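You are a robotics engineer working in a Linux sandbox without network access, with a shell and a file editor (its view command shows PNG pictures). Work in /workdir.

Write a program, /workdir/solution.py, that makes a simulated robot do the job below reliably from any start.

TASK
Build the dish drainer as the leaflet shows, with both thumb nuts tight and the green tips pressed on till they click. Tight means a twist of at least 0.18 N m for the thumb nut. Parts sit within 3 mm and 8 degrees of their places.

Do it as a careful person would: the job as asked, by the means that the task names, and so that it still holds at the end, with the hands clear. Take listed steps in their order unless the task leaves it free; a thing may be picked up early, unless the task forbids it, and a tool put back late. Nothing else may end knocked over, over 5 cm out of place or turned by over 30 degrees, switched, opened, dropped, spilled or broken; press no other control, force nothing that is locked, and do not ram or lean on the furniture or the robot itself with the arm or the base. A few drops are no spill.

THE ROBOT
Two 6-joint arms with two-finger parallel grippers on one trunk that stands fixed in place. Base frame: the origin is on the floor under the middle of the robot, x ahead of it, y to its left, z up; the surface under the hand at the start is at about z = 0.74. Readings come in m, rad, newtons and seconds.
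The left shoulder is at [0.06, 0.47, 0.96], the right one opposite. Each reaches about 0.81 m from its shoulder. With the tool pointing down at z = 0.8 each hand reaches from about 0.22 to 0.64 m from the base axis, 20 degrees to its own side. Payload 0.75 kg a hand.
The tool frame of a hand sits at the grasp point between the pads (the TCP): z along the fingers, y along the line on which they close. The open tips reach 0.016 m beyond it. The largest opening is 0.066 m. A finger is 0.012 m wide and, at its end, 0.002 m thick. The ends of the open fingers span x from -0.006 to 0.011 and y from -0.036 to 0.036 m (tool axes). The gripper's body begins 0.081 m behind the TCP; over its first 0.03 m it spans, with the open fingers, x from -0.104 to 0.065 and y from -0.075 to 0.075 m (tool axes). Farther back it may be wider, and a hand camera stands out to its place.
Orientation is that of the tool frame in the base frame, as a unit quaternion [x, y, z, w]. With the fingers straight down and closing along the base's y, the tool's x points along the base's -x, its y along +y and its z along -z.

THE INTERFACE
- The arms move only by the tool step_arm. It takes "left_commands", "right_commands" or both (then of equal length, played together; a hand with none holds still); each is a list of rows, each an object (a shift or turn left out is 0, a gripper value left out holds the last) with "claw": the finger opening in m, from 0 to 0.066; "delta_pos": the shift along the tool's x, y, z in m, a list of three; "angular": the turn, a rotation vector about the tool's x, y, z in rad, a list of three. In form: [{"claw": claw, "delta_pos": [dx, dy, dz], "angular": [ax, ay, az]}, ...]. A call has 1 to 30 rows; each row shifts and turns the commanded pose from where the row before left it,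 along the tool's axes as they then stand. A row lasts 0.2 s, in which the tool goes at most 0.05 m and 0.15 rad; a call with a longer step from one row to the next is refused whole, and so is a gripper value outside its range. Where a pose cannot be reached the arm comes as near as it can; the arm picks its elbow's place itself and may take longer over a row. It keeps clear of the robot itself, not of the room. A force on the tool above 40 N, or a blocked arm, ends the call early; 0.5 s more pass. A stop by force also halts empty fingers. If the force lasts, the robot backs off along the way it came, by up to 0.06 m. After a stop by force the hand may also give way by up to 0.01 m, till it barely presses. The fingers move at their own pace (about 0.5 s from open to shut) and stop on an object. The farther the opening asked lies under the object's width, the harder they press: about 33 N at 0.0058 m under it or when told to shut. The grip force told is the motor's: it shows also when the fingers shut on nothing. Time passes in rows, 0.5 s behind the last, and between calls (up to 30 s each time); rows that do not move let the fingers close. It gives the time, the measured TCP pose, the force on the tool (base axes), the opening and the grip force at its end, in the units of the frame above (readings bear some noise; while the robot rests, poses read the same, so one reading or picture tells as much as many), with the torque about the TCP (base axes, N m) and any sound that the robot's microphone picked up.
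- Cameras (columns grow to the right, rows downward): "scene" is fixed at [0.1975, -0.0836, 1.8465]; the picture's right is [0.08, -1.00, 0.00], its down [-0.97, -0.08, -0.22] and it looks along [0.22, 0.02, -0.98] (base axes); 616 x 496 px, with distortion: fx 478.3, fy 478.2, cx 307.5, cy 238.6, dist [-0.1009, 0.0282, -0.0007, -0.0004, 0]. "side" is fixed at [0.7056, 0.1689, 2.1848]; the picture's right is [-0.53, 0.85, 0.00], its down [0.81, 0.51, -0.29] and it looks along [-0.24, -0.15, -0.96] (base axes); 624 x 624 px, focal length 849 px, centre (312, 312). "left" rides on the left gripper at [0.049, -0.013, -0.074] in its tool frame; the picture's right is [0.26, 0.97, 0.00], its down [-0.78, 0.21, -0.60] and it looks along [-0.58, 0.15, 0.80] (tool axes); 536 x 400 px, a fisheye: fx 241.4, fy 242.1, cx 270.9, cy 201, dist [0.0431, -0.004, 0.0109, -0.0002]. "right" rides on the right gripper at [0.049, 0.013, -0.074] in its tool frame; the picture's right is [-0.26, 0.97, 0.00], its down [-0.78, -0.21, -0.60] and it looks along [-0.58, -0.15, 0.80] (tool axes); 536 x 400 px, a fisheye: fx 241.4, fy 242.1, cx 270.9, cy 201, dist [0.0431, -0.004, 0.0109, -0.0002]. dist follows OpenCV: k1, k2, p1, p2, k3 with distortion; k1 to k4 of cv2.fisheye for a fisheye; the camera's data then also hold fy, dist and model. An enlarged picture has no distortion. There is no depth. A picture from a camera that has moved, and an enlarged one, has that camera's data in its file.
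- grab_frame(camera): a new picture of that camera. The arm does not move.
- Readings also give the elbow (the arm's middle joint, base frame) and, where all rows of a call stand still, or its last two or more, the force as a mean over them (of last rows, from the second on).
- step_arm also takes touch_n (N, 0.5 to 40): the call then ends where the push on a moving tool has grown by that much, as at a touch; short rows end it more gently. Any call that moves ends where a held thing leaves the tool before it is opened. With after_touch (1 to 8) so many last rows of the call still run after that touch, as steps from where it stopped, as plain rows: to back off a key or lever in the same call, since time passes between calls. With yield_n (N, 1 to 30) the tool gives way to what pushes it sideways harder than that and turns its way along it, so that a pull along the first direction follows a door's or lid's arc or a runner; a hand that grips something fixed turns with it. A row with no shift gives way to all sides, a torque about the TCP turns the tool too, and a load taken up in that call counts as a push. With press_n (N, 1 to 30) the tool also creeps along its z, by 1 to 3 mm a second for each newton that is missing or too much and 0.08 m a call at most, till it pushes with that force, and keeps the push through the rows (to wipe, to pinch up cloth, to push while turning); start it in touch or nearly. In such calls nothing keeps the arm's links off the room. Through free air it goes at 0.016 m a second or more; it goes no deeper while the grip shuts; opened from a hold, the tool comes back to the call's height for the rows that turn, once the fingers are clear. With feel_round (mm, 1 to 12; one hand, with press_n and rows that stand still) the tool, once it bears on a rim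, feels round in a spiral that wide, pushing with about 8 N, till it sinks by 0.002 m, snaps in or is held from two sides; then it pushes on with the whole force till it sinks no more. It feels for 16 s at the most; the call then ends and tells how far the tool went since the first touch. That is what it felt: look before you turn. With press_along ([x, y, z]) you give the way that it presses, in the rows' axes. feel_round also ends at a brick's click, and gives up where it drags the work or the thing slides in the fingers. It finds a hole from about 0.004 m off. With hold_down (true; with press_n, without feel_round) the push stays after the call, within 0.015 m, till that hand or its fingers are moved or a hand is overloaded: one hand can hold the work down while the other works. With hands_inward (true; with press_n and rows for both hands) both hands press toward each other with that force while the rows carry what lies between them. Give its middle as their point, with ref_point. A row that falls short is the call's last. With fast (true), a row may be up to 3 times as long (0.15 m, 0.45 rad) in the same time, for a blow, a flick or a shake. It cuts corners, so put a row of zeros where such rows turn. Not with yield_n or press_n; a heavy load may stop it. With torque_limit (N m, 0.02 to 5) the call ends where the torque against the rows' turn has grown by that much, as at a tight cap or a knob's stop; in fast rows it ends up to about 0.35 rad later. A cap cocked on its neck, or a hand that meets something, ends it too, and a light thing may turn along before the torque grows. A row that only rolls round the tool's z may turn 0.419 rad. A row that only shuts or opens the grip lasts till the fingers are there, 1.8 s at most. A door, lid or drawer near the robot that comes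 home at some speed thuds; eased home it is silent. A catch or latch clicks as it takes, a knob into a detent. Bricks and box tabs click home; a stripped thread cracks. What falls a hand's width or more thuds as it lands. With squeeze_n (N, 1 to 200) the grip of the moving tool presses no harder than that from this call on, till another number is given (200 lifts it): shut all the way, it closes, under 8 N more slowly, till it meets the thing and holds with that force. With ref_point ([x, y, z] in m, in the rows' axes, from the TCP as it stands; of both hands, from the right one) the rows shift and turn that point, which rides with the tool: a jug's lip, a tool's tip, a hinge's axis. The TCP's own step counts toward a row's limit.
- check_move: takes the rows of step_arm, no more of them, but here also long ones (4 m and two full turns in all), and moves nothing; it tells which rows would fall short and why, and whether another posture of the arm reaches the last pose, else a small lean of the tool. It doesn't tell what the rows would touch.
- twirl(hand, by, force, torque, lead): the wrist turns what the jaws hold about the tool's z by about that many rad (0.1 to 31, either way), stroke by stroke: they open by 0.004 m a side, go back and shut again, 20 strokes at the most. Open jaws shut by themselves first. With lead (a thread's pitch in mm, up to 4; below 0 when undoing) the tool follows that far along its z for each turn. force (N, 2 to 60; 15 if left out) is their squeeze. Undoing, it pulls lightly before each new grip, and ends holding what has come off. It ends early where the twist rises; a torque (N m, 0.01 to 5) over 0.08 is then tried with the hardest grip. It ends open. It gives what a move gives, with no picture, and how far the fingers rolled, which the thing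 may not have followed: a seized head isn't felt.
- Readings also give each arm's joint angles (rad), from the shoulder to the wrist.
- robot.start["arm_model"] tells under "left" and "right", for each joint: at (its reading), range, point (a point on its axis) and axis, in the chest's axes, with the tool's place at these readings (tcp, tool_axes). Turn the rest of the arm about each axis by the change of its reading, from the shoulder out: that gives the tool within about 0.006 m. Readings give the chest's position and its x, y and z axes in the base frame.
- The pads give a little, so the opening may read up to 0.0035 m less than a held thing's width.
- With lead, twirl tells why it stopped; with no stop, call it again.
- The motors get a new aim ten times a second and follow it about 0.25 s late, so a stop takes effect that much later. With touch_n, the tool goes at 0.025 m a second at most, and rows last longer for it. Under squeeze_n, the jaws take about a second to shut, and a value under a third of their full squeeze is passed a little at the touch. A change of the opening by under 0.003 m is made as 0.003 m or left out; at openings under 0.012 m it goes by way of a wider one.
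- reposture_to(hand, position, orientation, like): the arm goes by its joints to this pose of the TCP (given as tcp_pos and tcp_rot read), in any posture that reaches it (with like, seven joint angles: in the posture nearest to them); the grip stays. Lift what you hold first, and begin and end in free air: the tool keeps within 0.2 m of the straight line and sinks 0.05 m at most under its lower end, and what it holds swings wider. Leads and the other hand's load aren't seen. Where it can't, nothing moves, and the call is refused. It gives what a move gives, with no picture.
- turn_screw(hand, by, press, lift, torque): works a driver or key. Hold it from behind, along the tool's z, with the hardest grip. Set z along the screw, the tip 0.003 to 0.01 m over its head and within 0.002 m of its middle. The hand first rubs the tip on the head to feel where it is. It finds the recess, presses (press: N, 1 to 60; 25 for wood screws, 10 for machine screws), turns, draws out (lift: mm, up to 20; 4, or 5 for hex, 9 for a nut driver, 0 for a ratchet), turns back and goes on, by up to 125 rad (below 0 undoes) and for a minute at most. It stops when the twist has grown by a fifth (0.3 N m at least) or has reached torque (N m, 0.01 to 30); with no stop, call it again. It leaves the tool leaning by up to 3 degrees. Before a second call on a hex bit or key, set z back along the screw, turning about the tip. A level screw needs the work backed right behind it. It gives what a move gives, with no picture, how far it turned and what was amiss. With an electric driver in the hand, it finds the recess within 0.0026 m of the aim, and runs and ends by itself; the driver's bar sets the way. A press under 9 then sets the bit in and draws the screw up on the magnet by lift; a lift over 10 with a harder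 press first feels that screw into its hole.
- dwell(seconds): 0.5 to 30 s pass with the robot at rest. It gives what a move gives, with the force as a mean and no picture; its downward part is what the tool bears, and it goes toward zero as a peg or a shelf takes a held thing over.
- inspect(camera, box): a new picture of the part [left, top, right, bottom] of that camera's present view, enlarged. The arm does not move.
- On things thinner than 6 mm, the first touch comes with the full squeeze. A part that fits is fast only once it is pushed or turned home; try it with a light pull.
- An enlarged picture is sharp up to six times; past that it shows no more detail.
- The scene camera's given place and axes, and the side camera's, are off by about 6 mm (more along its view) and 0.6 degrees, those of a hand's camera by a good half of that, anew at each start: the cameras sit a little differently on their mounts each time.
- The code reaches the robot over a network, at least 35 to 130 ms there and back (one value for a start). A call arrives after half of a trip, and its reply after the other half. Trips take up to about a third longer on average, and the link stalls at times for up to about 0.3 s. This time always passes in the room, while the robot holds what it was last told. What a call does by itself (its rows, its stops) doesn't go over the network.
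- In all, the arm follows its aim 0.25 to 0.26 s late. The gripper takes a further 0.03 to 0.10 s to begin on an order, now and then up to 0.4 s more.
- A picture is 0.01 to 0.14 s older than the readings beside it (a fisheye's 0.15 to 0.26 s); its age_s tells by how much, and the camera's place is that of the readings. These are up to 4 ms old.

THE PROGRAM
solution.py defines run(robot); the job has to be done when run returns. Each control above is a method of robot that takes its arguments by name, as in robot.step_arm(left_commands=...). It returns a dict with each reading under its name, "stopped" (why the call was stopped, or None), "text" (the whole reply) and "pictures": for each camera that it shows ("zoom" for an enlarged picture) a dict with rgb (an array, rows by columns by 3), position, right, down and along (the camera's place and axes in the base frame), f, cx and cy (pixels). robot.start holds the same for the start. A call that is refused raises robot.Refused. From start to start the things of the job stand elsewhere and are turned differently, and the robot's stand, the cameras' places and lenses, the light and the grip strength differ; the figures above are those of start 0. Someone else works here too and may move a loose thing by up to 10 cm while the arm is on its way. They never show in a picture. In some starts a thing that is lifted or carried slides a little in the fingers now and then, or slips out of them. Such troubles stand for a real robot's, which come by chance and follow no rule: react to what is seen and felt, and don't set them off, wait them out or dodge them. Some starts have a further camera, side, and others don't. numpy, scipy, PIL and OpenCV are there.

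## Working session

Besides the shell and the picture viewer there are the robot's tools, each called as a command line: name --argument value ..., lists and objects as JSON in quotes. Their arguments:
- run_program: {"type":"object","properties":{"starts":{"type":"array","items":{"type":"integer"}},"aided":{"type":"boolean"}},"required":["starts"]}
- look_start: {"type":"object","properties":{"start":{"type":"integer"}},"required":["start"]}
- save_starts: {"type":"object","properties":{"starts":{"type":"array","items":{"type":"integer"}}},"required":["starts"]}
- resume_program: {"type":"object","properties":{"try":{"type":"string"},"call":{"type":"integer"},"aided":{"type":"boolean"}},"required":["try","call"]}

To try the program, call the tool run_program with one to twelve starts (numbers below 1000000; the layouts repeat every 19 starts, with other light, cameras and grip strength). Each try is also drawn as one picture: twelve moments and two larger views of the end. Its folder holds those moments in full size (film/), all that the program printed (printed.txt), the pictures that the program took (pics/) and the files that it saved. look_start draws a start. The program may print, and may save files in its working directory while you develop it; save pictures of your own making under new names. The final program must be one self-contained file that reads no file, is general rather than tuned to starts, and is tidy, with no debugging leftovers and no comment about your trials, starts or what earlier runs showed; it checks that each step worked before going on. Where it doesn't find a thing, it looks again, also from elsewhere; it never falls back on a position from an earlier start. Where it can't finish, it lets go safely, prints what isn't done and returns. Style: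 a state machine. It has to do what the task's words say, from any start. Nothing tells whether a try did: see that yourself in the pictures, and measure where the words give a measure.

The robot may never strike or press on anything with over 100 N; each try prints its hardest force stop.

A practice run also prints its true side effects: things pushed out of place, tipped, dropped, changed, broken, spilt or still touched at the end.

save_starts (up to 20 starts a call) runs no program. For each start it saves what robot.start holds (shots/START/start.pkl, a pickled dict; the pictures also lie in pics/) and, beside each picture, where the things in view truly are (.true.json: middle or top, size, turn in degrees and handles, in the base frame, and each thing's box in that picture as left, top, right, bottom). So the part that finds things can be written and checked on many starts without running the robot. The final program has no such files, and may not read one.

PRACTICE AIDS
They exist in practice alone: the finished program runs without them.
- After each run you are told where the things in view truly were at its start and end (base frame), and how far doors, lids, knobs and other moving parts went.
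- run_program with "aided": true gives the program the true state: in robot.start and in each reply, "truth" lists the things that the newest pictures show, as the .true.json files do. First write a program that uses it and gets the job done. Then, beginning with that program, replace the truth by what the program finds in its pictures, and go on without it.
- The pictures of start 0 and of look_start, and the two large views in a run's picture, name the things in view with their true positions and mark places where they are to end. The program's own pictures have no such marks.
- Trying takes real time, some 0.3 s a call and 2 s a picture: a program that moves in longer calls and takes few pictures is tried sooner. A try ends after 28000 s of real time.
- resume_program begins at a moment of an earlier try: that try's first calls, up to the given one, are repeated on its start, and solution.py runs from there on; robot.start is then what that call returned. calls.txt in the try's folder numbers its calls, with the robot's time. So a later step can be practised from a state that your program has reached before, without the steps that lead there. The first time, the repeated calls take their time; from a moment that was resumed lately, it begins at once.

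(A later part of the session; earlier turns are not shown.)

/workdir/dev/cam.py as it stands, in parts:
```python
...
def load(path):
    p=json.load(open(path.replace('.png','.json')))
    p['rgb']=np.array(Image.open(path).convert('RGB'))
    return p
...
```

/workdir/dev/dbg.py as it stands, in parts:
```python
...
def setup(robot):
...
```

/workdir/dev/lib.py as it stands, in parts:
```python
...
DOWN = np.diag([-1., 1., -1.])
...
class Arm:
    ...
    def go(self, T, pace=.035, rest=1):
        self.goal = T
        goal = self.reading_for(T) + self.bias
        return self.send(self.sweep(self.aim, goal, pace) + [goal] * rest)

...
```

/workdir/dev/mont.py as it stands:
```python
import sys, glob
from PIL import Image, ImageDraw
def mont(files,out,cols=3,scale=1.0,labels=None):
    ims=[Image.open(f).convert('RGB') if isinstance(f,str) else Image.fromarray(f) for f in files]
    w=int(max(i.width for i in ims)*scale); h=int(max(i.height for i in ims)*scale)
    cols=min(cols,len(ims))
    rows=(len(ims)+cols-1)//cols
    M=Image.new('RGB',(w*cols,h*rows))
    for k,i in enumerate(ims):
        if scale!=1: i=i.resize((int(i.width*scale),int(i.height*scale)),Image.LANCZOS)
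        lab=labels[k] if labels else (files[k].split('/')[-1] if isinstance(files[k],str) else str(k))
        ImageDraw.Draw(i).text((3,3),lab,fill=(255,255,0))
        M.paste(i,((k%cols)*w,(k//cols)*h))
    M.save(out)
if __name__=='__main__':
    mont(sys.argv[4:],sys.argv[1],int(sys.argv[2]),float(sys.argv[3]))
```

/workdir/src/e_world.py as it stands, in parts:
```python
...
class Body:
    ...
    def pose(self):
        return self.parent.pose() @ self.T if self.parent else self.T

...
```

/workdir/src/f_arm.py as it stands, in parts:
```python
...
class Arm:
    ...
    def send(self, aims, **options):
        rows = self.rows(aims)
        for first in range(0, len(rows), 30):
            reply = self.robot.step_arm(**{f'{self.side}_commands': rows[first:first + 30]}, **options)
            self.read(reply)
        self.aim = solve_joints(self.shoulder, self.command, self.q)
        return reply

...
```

View /workdir/pics/m.png

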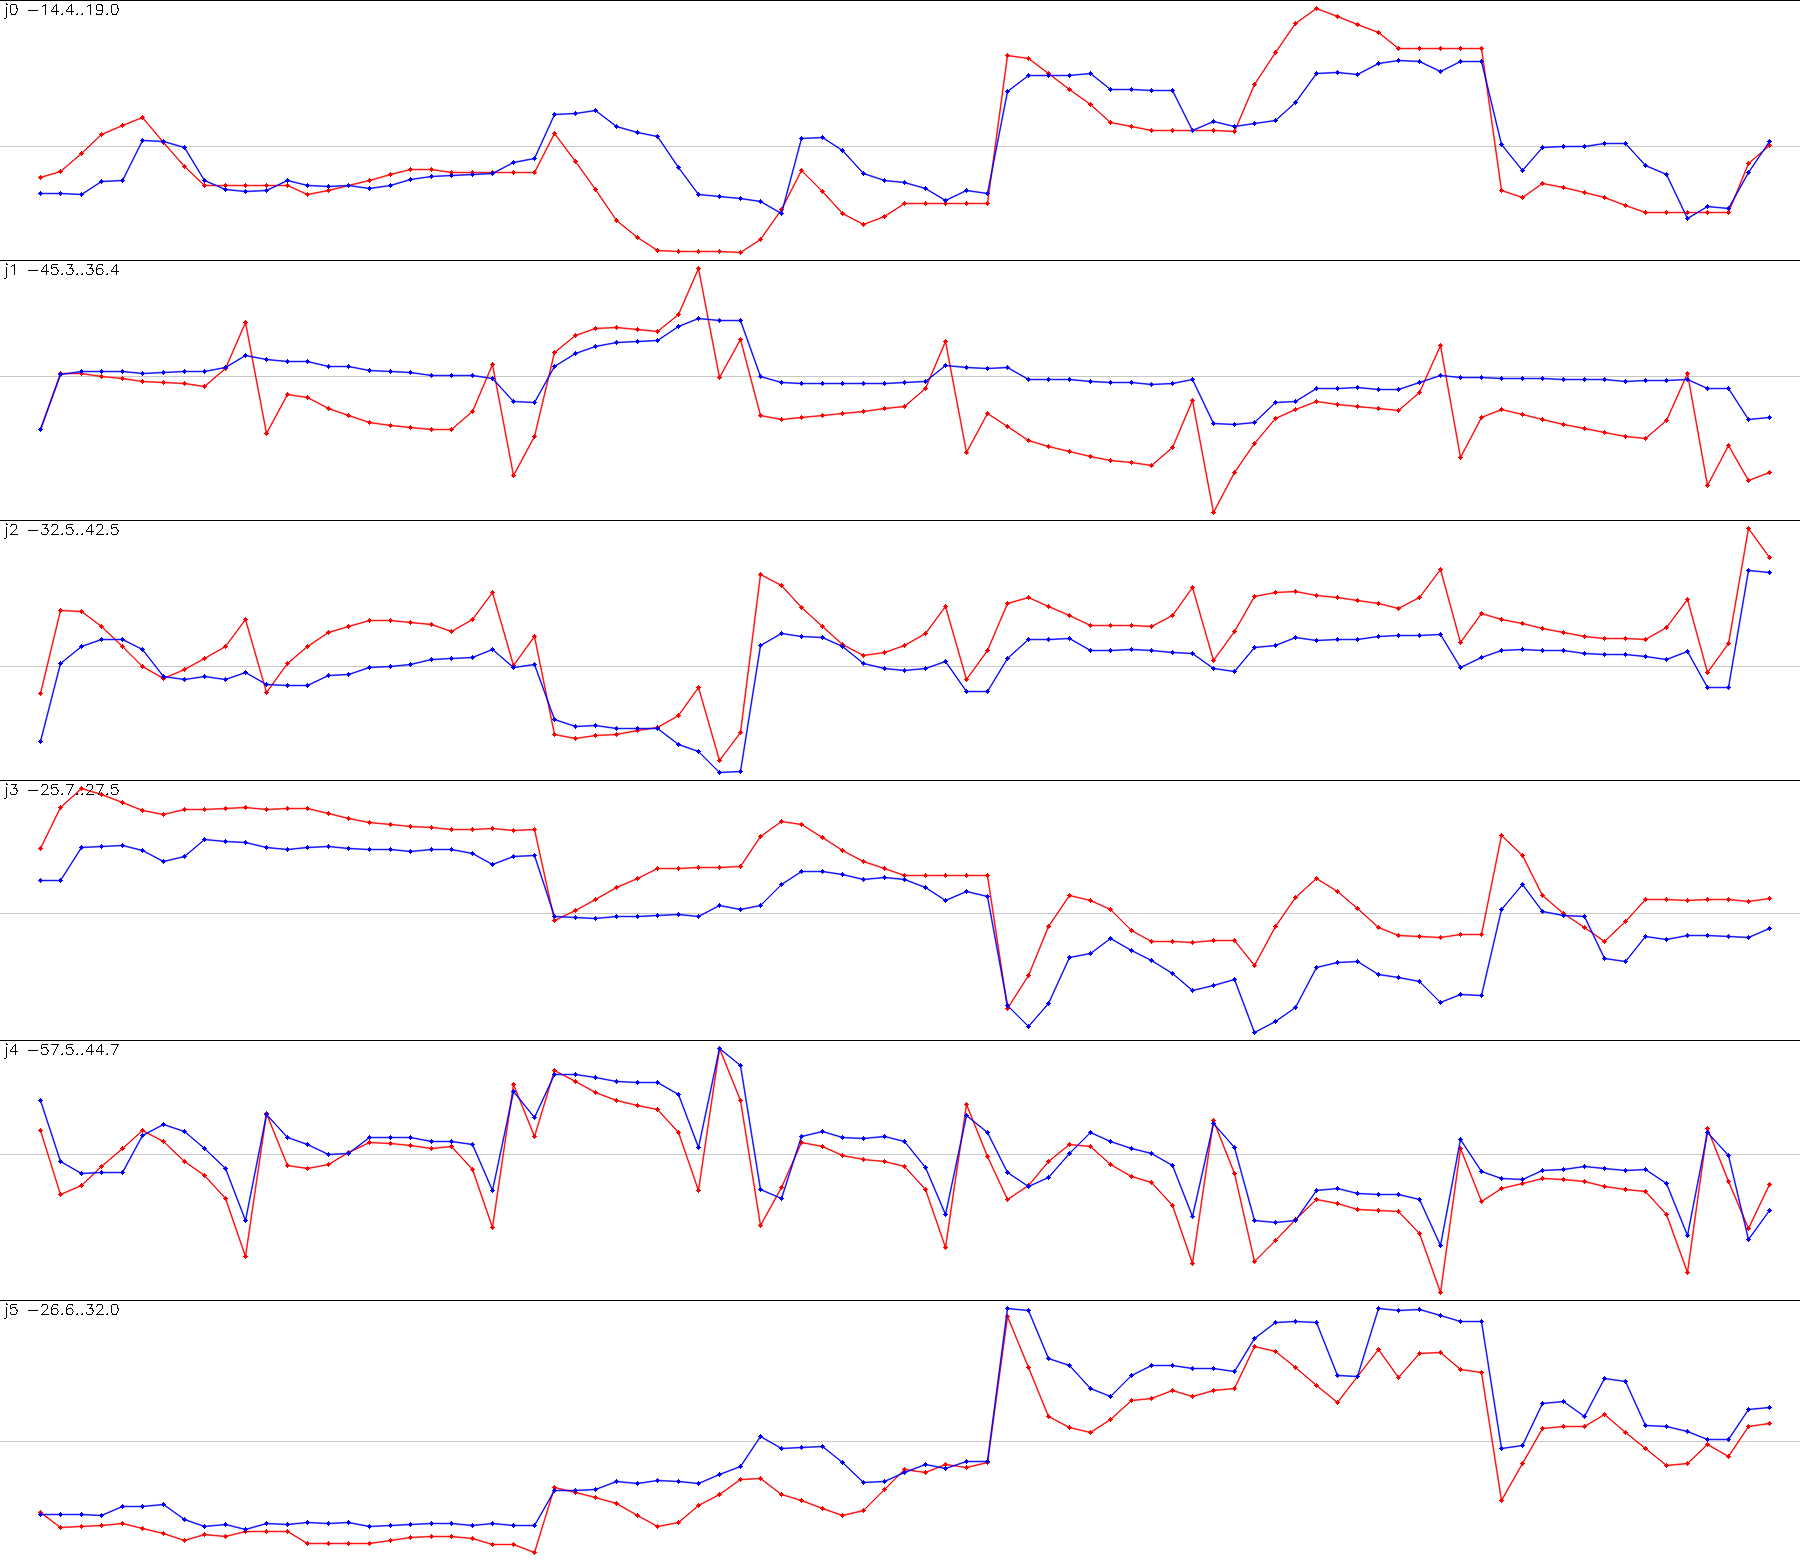

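```bash
cd /workdir; cat > solution.py <<'E'
import sys; sys.path.insert(0,'/workdir/dev')
from dbg import *
def run(robot):
    w,A,B=setup(robot); L,a=A['left'],A['right']
    L.go(pose((.33,.4,1.02),DOWN))
    a.go(pose((.36,-.14,.93),DOWN),rest=3); out={}
    def seq(name,j,step,n=22,exc=None):
        D=[]; g=a.aim.copy(); g0=g.copy()
        for s in [1]*n+[-1]*n:
            g=g+np.eye(6)[j]*step*s
            a.send([g] if exc is None else [g+exc,g]); D.append(np.r_[g-g0,a.q-g0])
        out[name]=np.array(D)
    seq('roll',5,1.5e-3); seq('waist',0,.7e-3); seq('pitch',4,1.5e-3); seq('fore',3,1.5e-3); seq('elbow',2,2e-3);seq('shoulder',1,2.5e-3)
    e=np.eye(6)[5]*.1
    seq('waist+',0,.7e-3,exc=e); seq('pitch+',4,1.5e-3,exc=e); seq('elbow+',2,2e-3,exc=e)
    pickle.dump(out,open('seq.pkl','wb'))
E
cat > dev/t4.py <<'E'
from fr import *
import glob
o=pickle.load(open(sorted(glob.glob('/workdir/runs/*/seq.pkl'))[-1],'rb')); ims=[]
for k,D in o.items():
    D=D*1e3; j=np.abs(D[:,:6]).max(0).argmax(); oth=[i for i in range(6) if i!=j]
    im=np.full((400,620,3),255,np.uint8); lo,hi=-15,max(40,D[:,j].max()+5); f=lambda y:int(390-(y-lo)/(hi-lo)*380)
    cols=[(230,0,230),(0,160,0),(0,0,255),(0,190,190),(255,140,0),(120,120,120)]
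    for y,c,t in [(D[:,j],(255,0,0),1)]+[(D[:,6+i]-(D[0,6+i] if i!=j else 0),cols[i],2 if i==j else 1) for i in range(6)]:
        cv2.polylines(im,[np.array([(10+13*n,f(v)) for n,v in enumerate(y)])],False,c,t,cv2.LINE_AA)
    for y in range(-10,int(hi),10): cv2.putText(im,str(y),(595,f(y)),0,.4,(0,0,0))
    cv2.putText(im,k,(30,20),0,.6,(0,0,0)); ims.append(im)
mont(ims,'/workdir/pics/m.png',3)
E
```

```text
(no output)
```

run_program --starts '[1]'

```text
start 1: the program ran to its end; ended at 330 s after 398 calls; force stops 0; side effects: none; picture: runs/011_start1/film.png
truly, at the start (base frame, m): dish drainer base middle [0.4, 0.015, 0.752], turned -92.0 degrees; plate hoop middle [0.368, 0.415, 0.793], turned -90.0 degrees; plate hoop middle [0.368, 0.371, 0.793], turned -90.0 degrees; plate hoop middle [0.368, 0.327, 0.793], turned -90.0 degrees; plate hoop middle [0.368, 0.283, 0.793], turned -90.0 degrees; plate hoop middle [0.368, 0.239, 0.793], turned -90.0 degrees; bottle peg middle [0.335, -0.248, 0.801], turned -90.0 degrees; bottle peg middle [0.397, -0.248, 0.801], turned -90.0 degrees; bottle peg middle [0.459, -0.248, 0.801], turned -90.0 degrees; bottle peg middle [0.521, -0.247, 0.801], turned -90.0 degrees; rail post middle [0.53, -0.362, 0.818], turned -90.0 degrees; rail post middle [0.47, -0.363, 0.818], turned -90.0 degrees; cloth rail middle [0.43, -0.423, 0.774], turned 0.0 degrees; cutlery cup middle [0.508, 0.38, 0.8], turned -90.0 degrees; cup divider middle [0.505, 0.265, 0.795], turned 0.0 degrees; peg tip middle [0.325, -0.305, 0.771], turned -90.0 degrees
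truly, at the end (base frame, m): dish drainer base middle [0.4, 0.015, 0.752], turned -92.0 degrees; plate hoop middle [0.368, 0.415, 0.793], turned -90.0 degrees; plate hoop middle [0.368, 0.371, 0.793], turned -90.0 degrees; plate hoop middle [0.368, 0.327, 0.793], turned -90.0 degrees; plate hoop middle [0.368, 0.283, 0.793], turned -90.0 degrees; plate hoop middle [0.368, 0.239, 0.793], turned -90.0 degrees; bottle peg middle [0.335, -0.248, 0.801], turned -90.0 degrees; bottle peg middle [0.397, -0.248, 0.801], turned -90.0 degrees; bottle peg middle [0.459, -0.248, 0.801], turned -90.0 degrees; bottle peg middle [0.521, -0.247, 0.801], turned -90.0 degrees; rail post middle [0.53, -0.362, 0.818], turned -90.0 degrees; rail post middle [0.47, -0.363, 0.818], turned -90.0 degrees; cloth rail middle [0.43, -0.423, 0.774], turned 0.0 degrees; cutlery cup middle [0.508, 0.38, 0.8], turned -90.0 degrees; cup divider middle [0.505, 0.265, 0.795], turned 0.0 degrees; peg tip middle [0.325, -0.305, 0.771], turned -90.0 degrees
```

```bash
cd /workdir/dev; python3 t4.py
```

```text
(no output)
```

View /workdir/pics/m.png

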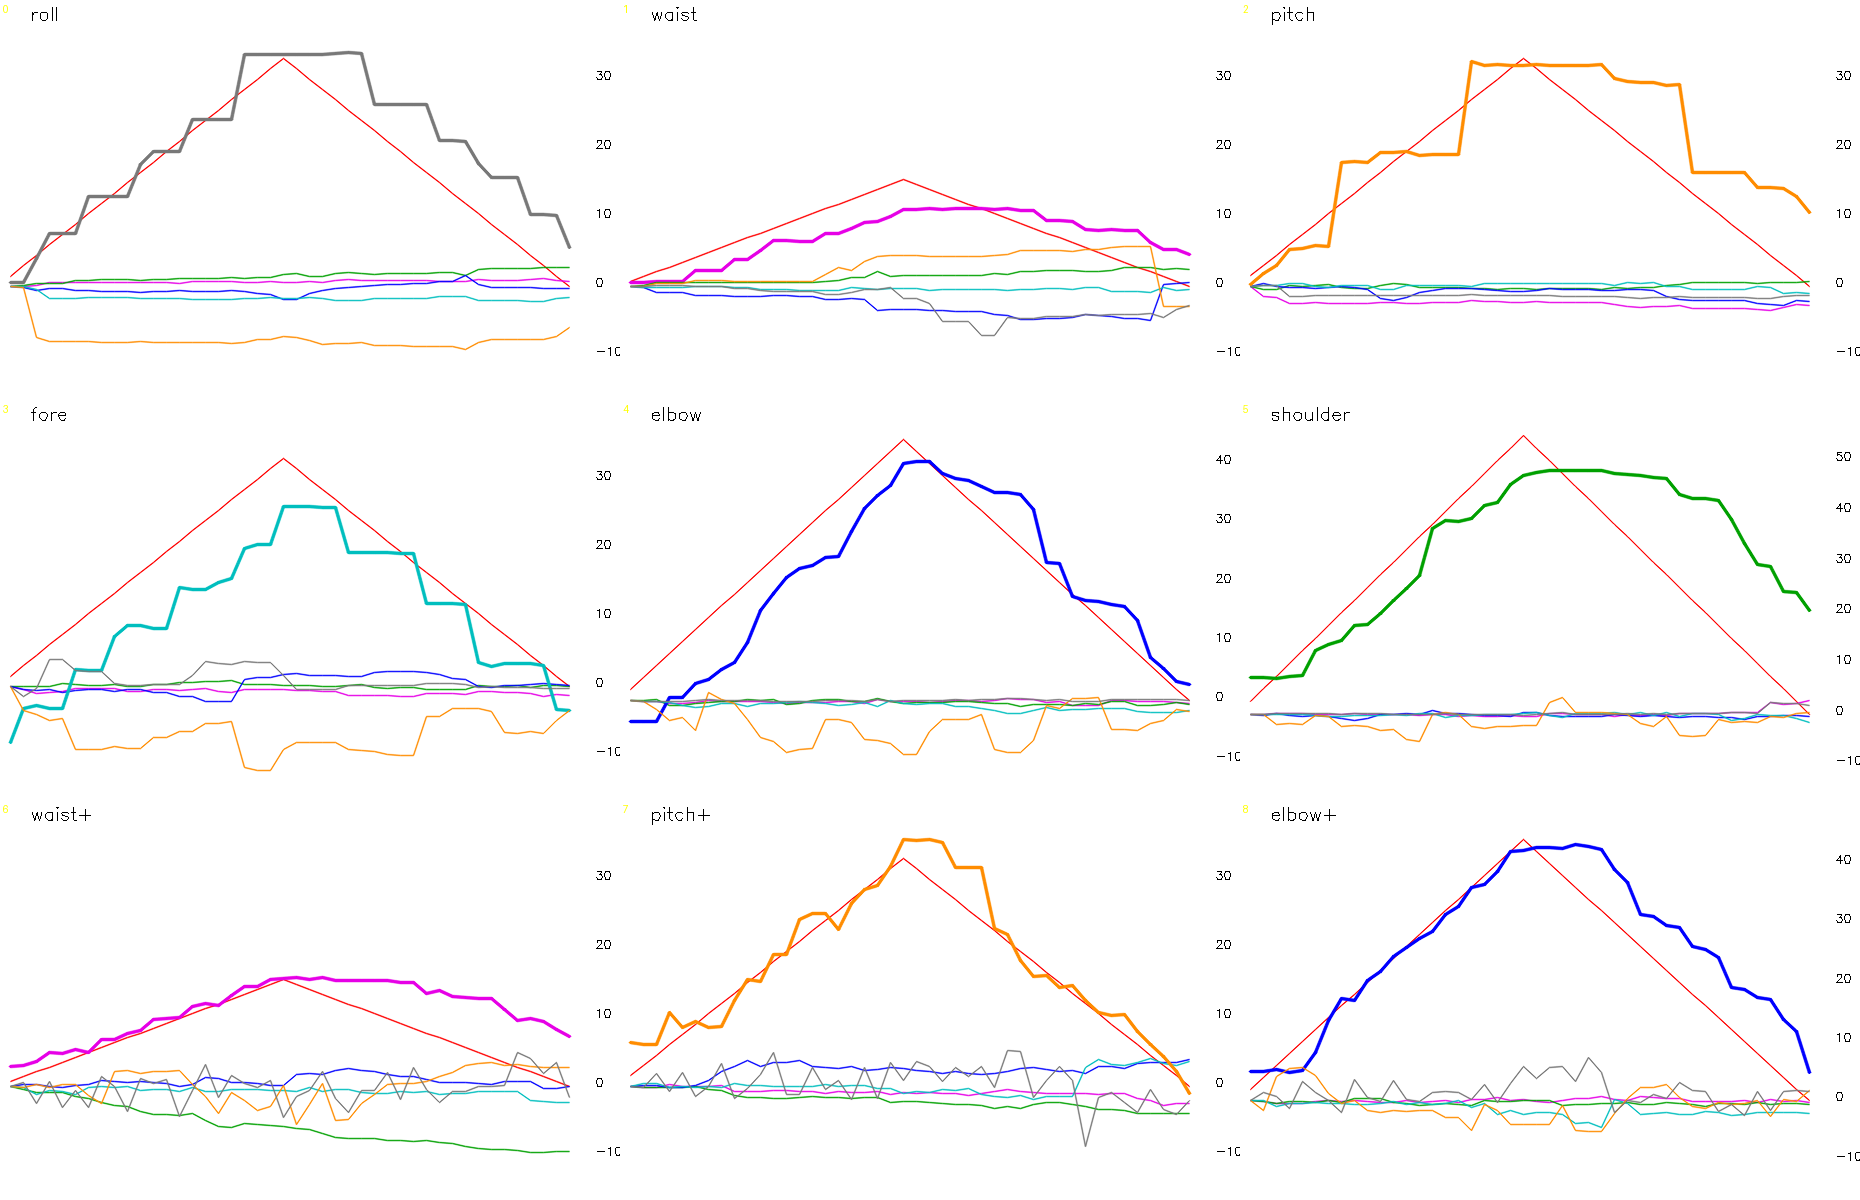

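```bash
cd /workdir; ls; ls dev src runs; cat dev/build.sh; cat src/a_geom.py src/b_shapes.py src/c_parts.py
```

```text
dev
pics
runs
shots
solution.py
src
start0
dev:
__pycache__
a1.pkl
a1.py
a2.py
a3.py
a4.py
build.sh
cam.py
dbg.py
dims.py
exp.py
fr.py
k1.py
kin0.py
lib.py
mont.py
o1.py
o2.py
t1.py
t2.py
t3.py
t4.py
v0.py

runs:
002_start0
003_start0
004_start0
005_start0
005_start1
005_start3
006_start0
007_start1
007_start3
008_start1
008_start4
009_start1
009_start4
010_start1
011_start1

src:
a_geom.py
b_shapes.py
c_parts.py
d_view.py
e_world.py
f_arm.py
#!/bin/bash
cd /workdir; cat src/*.py > dev/lib.py; python3 -c "import sys,time; sys.path.insert(0,'dev'); t=time.time(); import lib; print('built',len(open('dev/lib.py').read().splitlines()),'lines, import %.1fs'%(time.time()-t))"
import itertools

import cv2
import numpy as np
from scipy.spatial import ConvexHull
from scipy.spatial.transform import Rotation

# ---------------------------------------------------------------- geometry

MM = 1e-3
DEG = np.pi / 180
UP = np.array([0., 0., 1.])


def rot(v):
    return Rotation.from_rotvec(v).as_matrix()


def rotvec(R):
    return Rotation.from_matrix(R).as_rotvec()


def Rx(a):
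    c, s = np.cos(a), np.sin(a)
    return np.array([[1, 0, 0], [0, c, -s], [0, s, c]])


def Ry(a):
    c, s = np.cos(a), np.sin(a)
    return np.array([[c, 0, s], [0, 1, 0], [-s, 0, c]])


def Rz(a):
    c, s = np.cos(a), np.sin(a)
    return np.array([[c, -s, 0], [s, c, 0], [0, 0, 1]])


def pose(p=(0, 0, 0), R=None):
    T = np.eye(4)
    T[:3, 3] = p
    if R is not None:
        T[:3, :3] = R
    return T


def mm(x=0., y=0., z=0., R=None):
    """A pose whose shift is given in millimetres."""
    return pose(np.array([x, y, z]) * MM, R)


def inv(T):
    return pose(-T[:3, :3].T @ T[:3, 3], T[:3, :3].T)


def at(T, points):
    return np.asarray(points, float) @ T[:3, :3].T + T[:3, 3]


def norm(v):
    return np.linalg.norm(v, axis=-1)


def unit(v):
    return v / np.maximum(norm(v), 1e-12)[..., None]


def yaw_of(T):
    return np.arctan2(T[1, 0], T[0, 0])


def wrap(angle, period=2 * np.pi):
    return (angle + period / 2) % period - period / 2


def twisted(T, twist, about):
    """T shifted by twist[:3] and turned by twist[3:] about a point."""
    return pose(about + twist[:3], rot(twist[3:])) @ pose(-about) @ T


def twist_between(A, B, about):
    D = B @ inv(A)
    return np.r_[at(D, about) - about, rotvec(D[:3, :3])]


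def blend(A, B, share):
    return twisted(A, share * twist_between(A, B, A[:3, 3]), A[:3, 3])


# ---------------------------------------------------------------- shapes (mm)

# Colours as (log red/green, log blue/green).
WOOD, TEAL, GREEN, GREY = (.25, -.45), (-.17, -.05), (-.42, -.46), (.02, -.02)
SMOOTH, CREASE, RIM = 0, 1, 2


class Shape:
    """Points on a body's edges, each with its two faces' normals, and the body's convex pieces."""

    def __init__(self, edges=np.zeros((0, 16)), hulls=()):
        self.edges, self.hulls = edges, list(hulls)

    def __add__(self, other):
        return Shape(np.vstack([self.edges, other.edges]), self.hulls + other.hulls)

    def moved(self, T):
        edges = self.edges.copy()
        edges[:, :12] = (edges[:, :12].reshape(-1, 3) @ T[:3, :3].T).reshape(-1, 12)
        edges[:, :3] += T[:3, 3]
        return Shape(edges, [hull @ inv(T) for hull in self.hulls])


def join(shapes):
    return sum(shapes, Shape())


def disc(radius, z, n=36):
    a = np.arange(n) * 2 * np.pi / n
    return np.stack([radius * np.cos(a), radius * np.sin(a), np.full(n, z)], 1)


def oblong(width, depth, radius, z, n=4):
    ring = []
    for k, (sx, sy) in enumerate([(1, 1), (-1, 1), (-1, -1), (1, -1)]):
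        for a in (k + np.linspace(0, 1, n if radius else 1)) * np.pi / 2:
            ring.append([sx * (width / 2 - radius) + radius * np.cos(a),
                         sy * (depth / 2 - radius) + radius * np.sin(a), z])
    return np.array(ring)


def edge_points(starts, ends, faces_a, faces_b, colour, step, kind=None):
    rows = []
    for a, b, na, nb in zip(*(np.reshape(x, (-1, 3)) for x in (starts, ends, faces_a, faces_b))):
        length = norm(b - a)
        count = max(1, round(length / step))
        sort = kind or (CREASE if na @ nb < .5 else SMOOTH)
        for t in (np.arange(count) + .5) / count:
            rows.append(np.r_[(a + t * (b - a)) * MM, unit(b - a), na, nb, sort,
                              min(1., length / count / step), colour])
    return np.array(rows)


def solid(points):
    """A convex piece that only hides things or stands in the way."""
    planes = ConvexHull(np.reshape(points, (-1, 3)) * MM).equations
    return Shape(hulls=[np.unique(planes.round(6), axis=0)])


def block(width, depth, low, high):
    return solid([oblong(width, depth, 0, low), oblong(width, depth, 0, high)])


def loft(rings, colour, step=3., convex=True):
    """The skin over a stack of rings, closed at both ends."""
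    rings = np.array(rings, float)
    ahead = np.roll(rings, -1, 1)
    sides = unit(np.cross(ahead[1:] - rings[:-1], rings[1:] - ahead[:-1]))
    caps = [np.tile(unit(np.cross(r, np.roll(r, -1, 0)).sum(0)), (1, len(r), 1)) for r in rings[[0, -1]]]
    faces = np.concatenate([-caps[0], sides, caps[1]])
    edges = np.vstack([edge_points(rings[:-1], rings[1:], np.roll(sides, 1, 1), sides, colour, step),
                       edge_points(rings, ahead, faces[:-1], faces[1:], colour, step)])
    stride = max(1, rings.shape[1] // 12)
    return Shape(edges, solid(rings[:, ::stride]).hulls if convex else [])


def lathe(profile, colour, step=3.):
    return loft([disc(r, z) for r, z in profile], colour, step)


def bevelled(width, depth, low, high, radius, colour, step=3.):
    insets = [(.9, low), (.3, low + .3 * radius), (0, low + radius),
              (0, high - radius), (.3, high - .3 * radius), (.9, high)]
    return loft([oblong(width - 2 * k * radius, depth - 2 * k * radius, (1 - k) * radius, z)
                 for k, z in insets], colour, step)


def rim(ring, hole, colour, step=3.):
    """The border of a lit top face, round a hole or round the outside."""
    ahead = np.roll(ring, -1, 0)
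    wall = unit(np.cross(ahead - ring, UP)) * (-1 if hole else 1)
    return Shape(edge_points(ring, ahead, np.tile(UP, (len(ring), 1)), wall, colour, step, RIM))


def pierces(hulls, eye, points, margin):
    """Which of the sight lines from the eye to the points pass through a convex piece."""
    hit = np.zeros(len(points), bool)
    for planes in hulls:
        start = planes[:, :3] @ eye + planes[:, 3] - margin
        rate = (points - eye) @ planes[:, :3].T
        t = -start / np.where(np.abs(rate) < 1e-12, 1e-12, rate)
        enter = np.where(rate < 0, t, 0).max(1)
        leave = np.where(rate >= 0, t, 1).min(1)
        hit |= np.maximum(enter, 0) < np.minimum(leave, 1)
    return hit


# The boards' frames lie in their top faces: x to the robot's right, y away from it.
POST_HOLES = {'left': (-150, 85), 'right': (35, 85)}
HOOP_PLACES = [(u, -30) for u in (-5, -40, -75, -110, -145)]
PEG_HOLES = [(50, -15), (130, -15), (50, -82), (130, -82)]
POCKET = (115, 66)


def make_base():
    holes = [disc(4.55, 0, 16) + (u, v + side, 0) for u, v in HOOP_PLACES for side in (-45, 45)]
    holes += [disc(7.3, 0, 20) + (*place, 0) for place in PEG_HOLES]
    holes += [oblong(14.6, 14.6, 0, 0) + (*place, 0) for place in POST_HOLES.values()]
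    return (join(rim(ring, True, WOOD, 2.5) for ring in holes)
            + rim(oblong(77, 57, 0, 0) + (*POCKET, 0), True, WOOD, 6)
            + rim(oblong(340, 220, 12, 0), False, WOOD, 9) + block(336, 216, -25, -1))


def make_tray(width=230, depth=270, r=12):
    return loft([oblong(width, depth, r, z) for z in (-20, 0)], TEAL, 8, convex=False) + block(width - 4, depth - 4, -20, -1)


def make_peg(r=7, shoulder=100, rs=4., top=112):
    return lathe([(r, 0), (r, shoulder)], WOOD, 4) + lathe([(rs, shoulder), (rs, top)], WOOD)


def make_post(w=14, bevel=1., shoulder=125.5, rs=3, top=145.3):
    return bevelled(w, w, 0, shoulder, bevel, WOOD, 4) + lathe([(rs, shoulder), (rs, top)], GREY)


def make_rail(length=215, w=24, h=12, r=5.5, hole=4.1):
    return (loft([oblong(length, w, r, 0), oblong(length, w, r, h)], WOOD, 5)
            + join(rim(disc(hole, h, 16) + (x, 0, 0), True, WOOD, 1.5) for x in (-92.5, 92.5)))


def make_nut(r=14, h=18, rt=12.2, hs=16.2):
    return lathe([(r, 0), (r, hs), (rt, h)], GREY)


def make_tip(r=9.6, hs=19.6, rt=5.2, h=23):
    return lathe([(r, 0), (r, hs), (rt, h)], GREEN, 2)


def make_cup(w=75.8, d=55.8, h=80, wall=2.8, r=.6):
    outside = loft([oblong(w, d, r, 0), oblong(w, d, r, h)], GREEN, 5)
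    return outside + rim(oblong(w - 2 * wall, d - 2 * wall, 0, h), True, GREEN, 5)


def make_divider(w=48.6, t=4, h=87, tw=36, tt=12, tl=86.5, top=100, bevel=2.5):
    return loft([oblong(t, w, 0, 0), oblong(t, w, 0, h)], GREY, 4) + bevelled(tt, tw, tl, top, bevel, GREY)


def make_hoop(r=4, half=45, bar=88.3, bend=18, sw=12, sl=44, sh=16, bevel=2.6):
    arc = np.linspace(0, np.pi / 2, 6)
    path = [(-half, 0, 0)] + [(bend * (1 - np.cos(a)) - half, bar - bend * (1 - np.sin(a)), a) for a in arc]
    path.append((-sl / 2, bar, np.pi / 2))
    tube = loft([disc(r, 0, 24) @ Rx(-a).T + (0, y, z) for y, z, a in path], GREY, 4, convex=False)
    tube += block(1.6 * r, 1.6 * r, 0, bar).moved(mm(y=-half))
    return tube + tube.moved(mm(R=Rz(np.pi))) + bevelled(sw, sl, bar - sh / 2, bar + sh / 2, bevel, GREEN)


BASE, TRAY, PEG, POST, RAIL = make_base(), make_tray(), make_peg(), make_post(), make_rail()
NUT, TIP, CUP, DIVIDER, HOOP = make_nut(), make_tip(), make_cup(), make_divider(), make_hoop()
```

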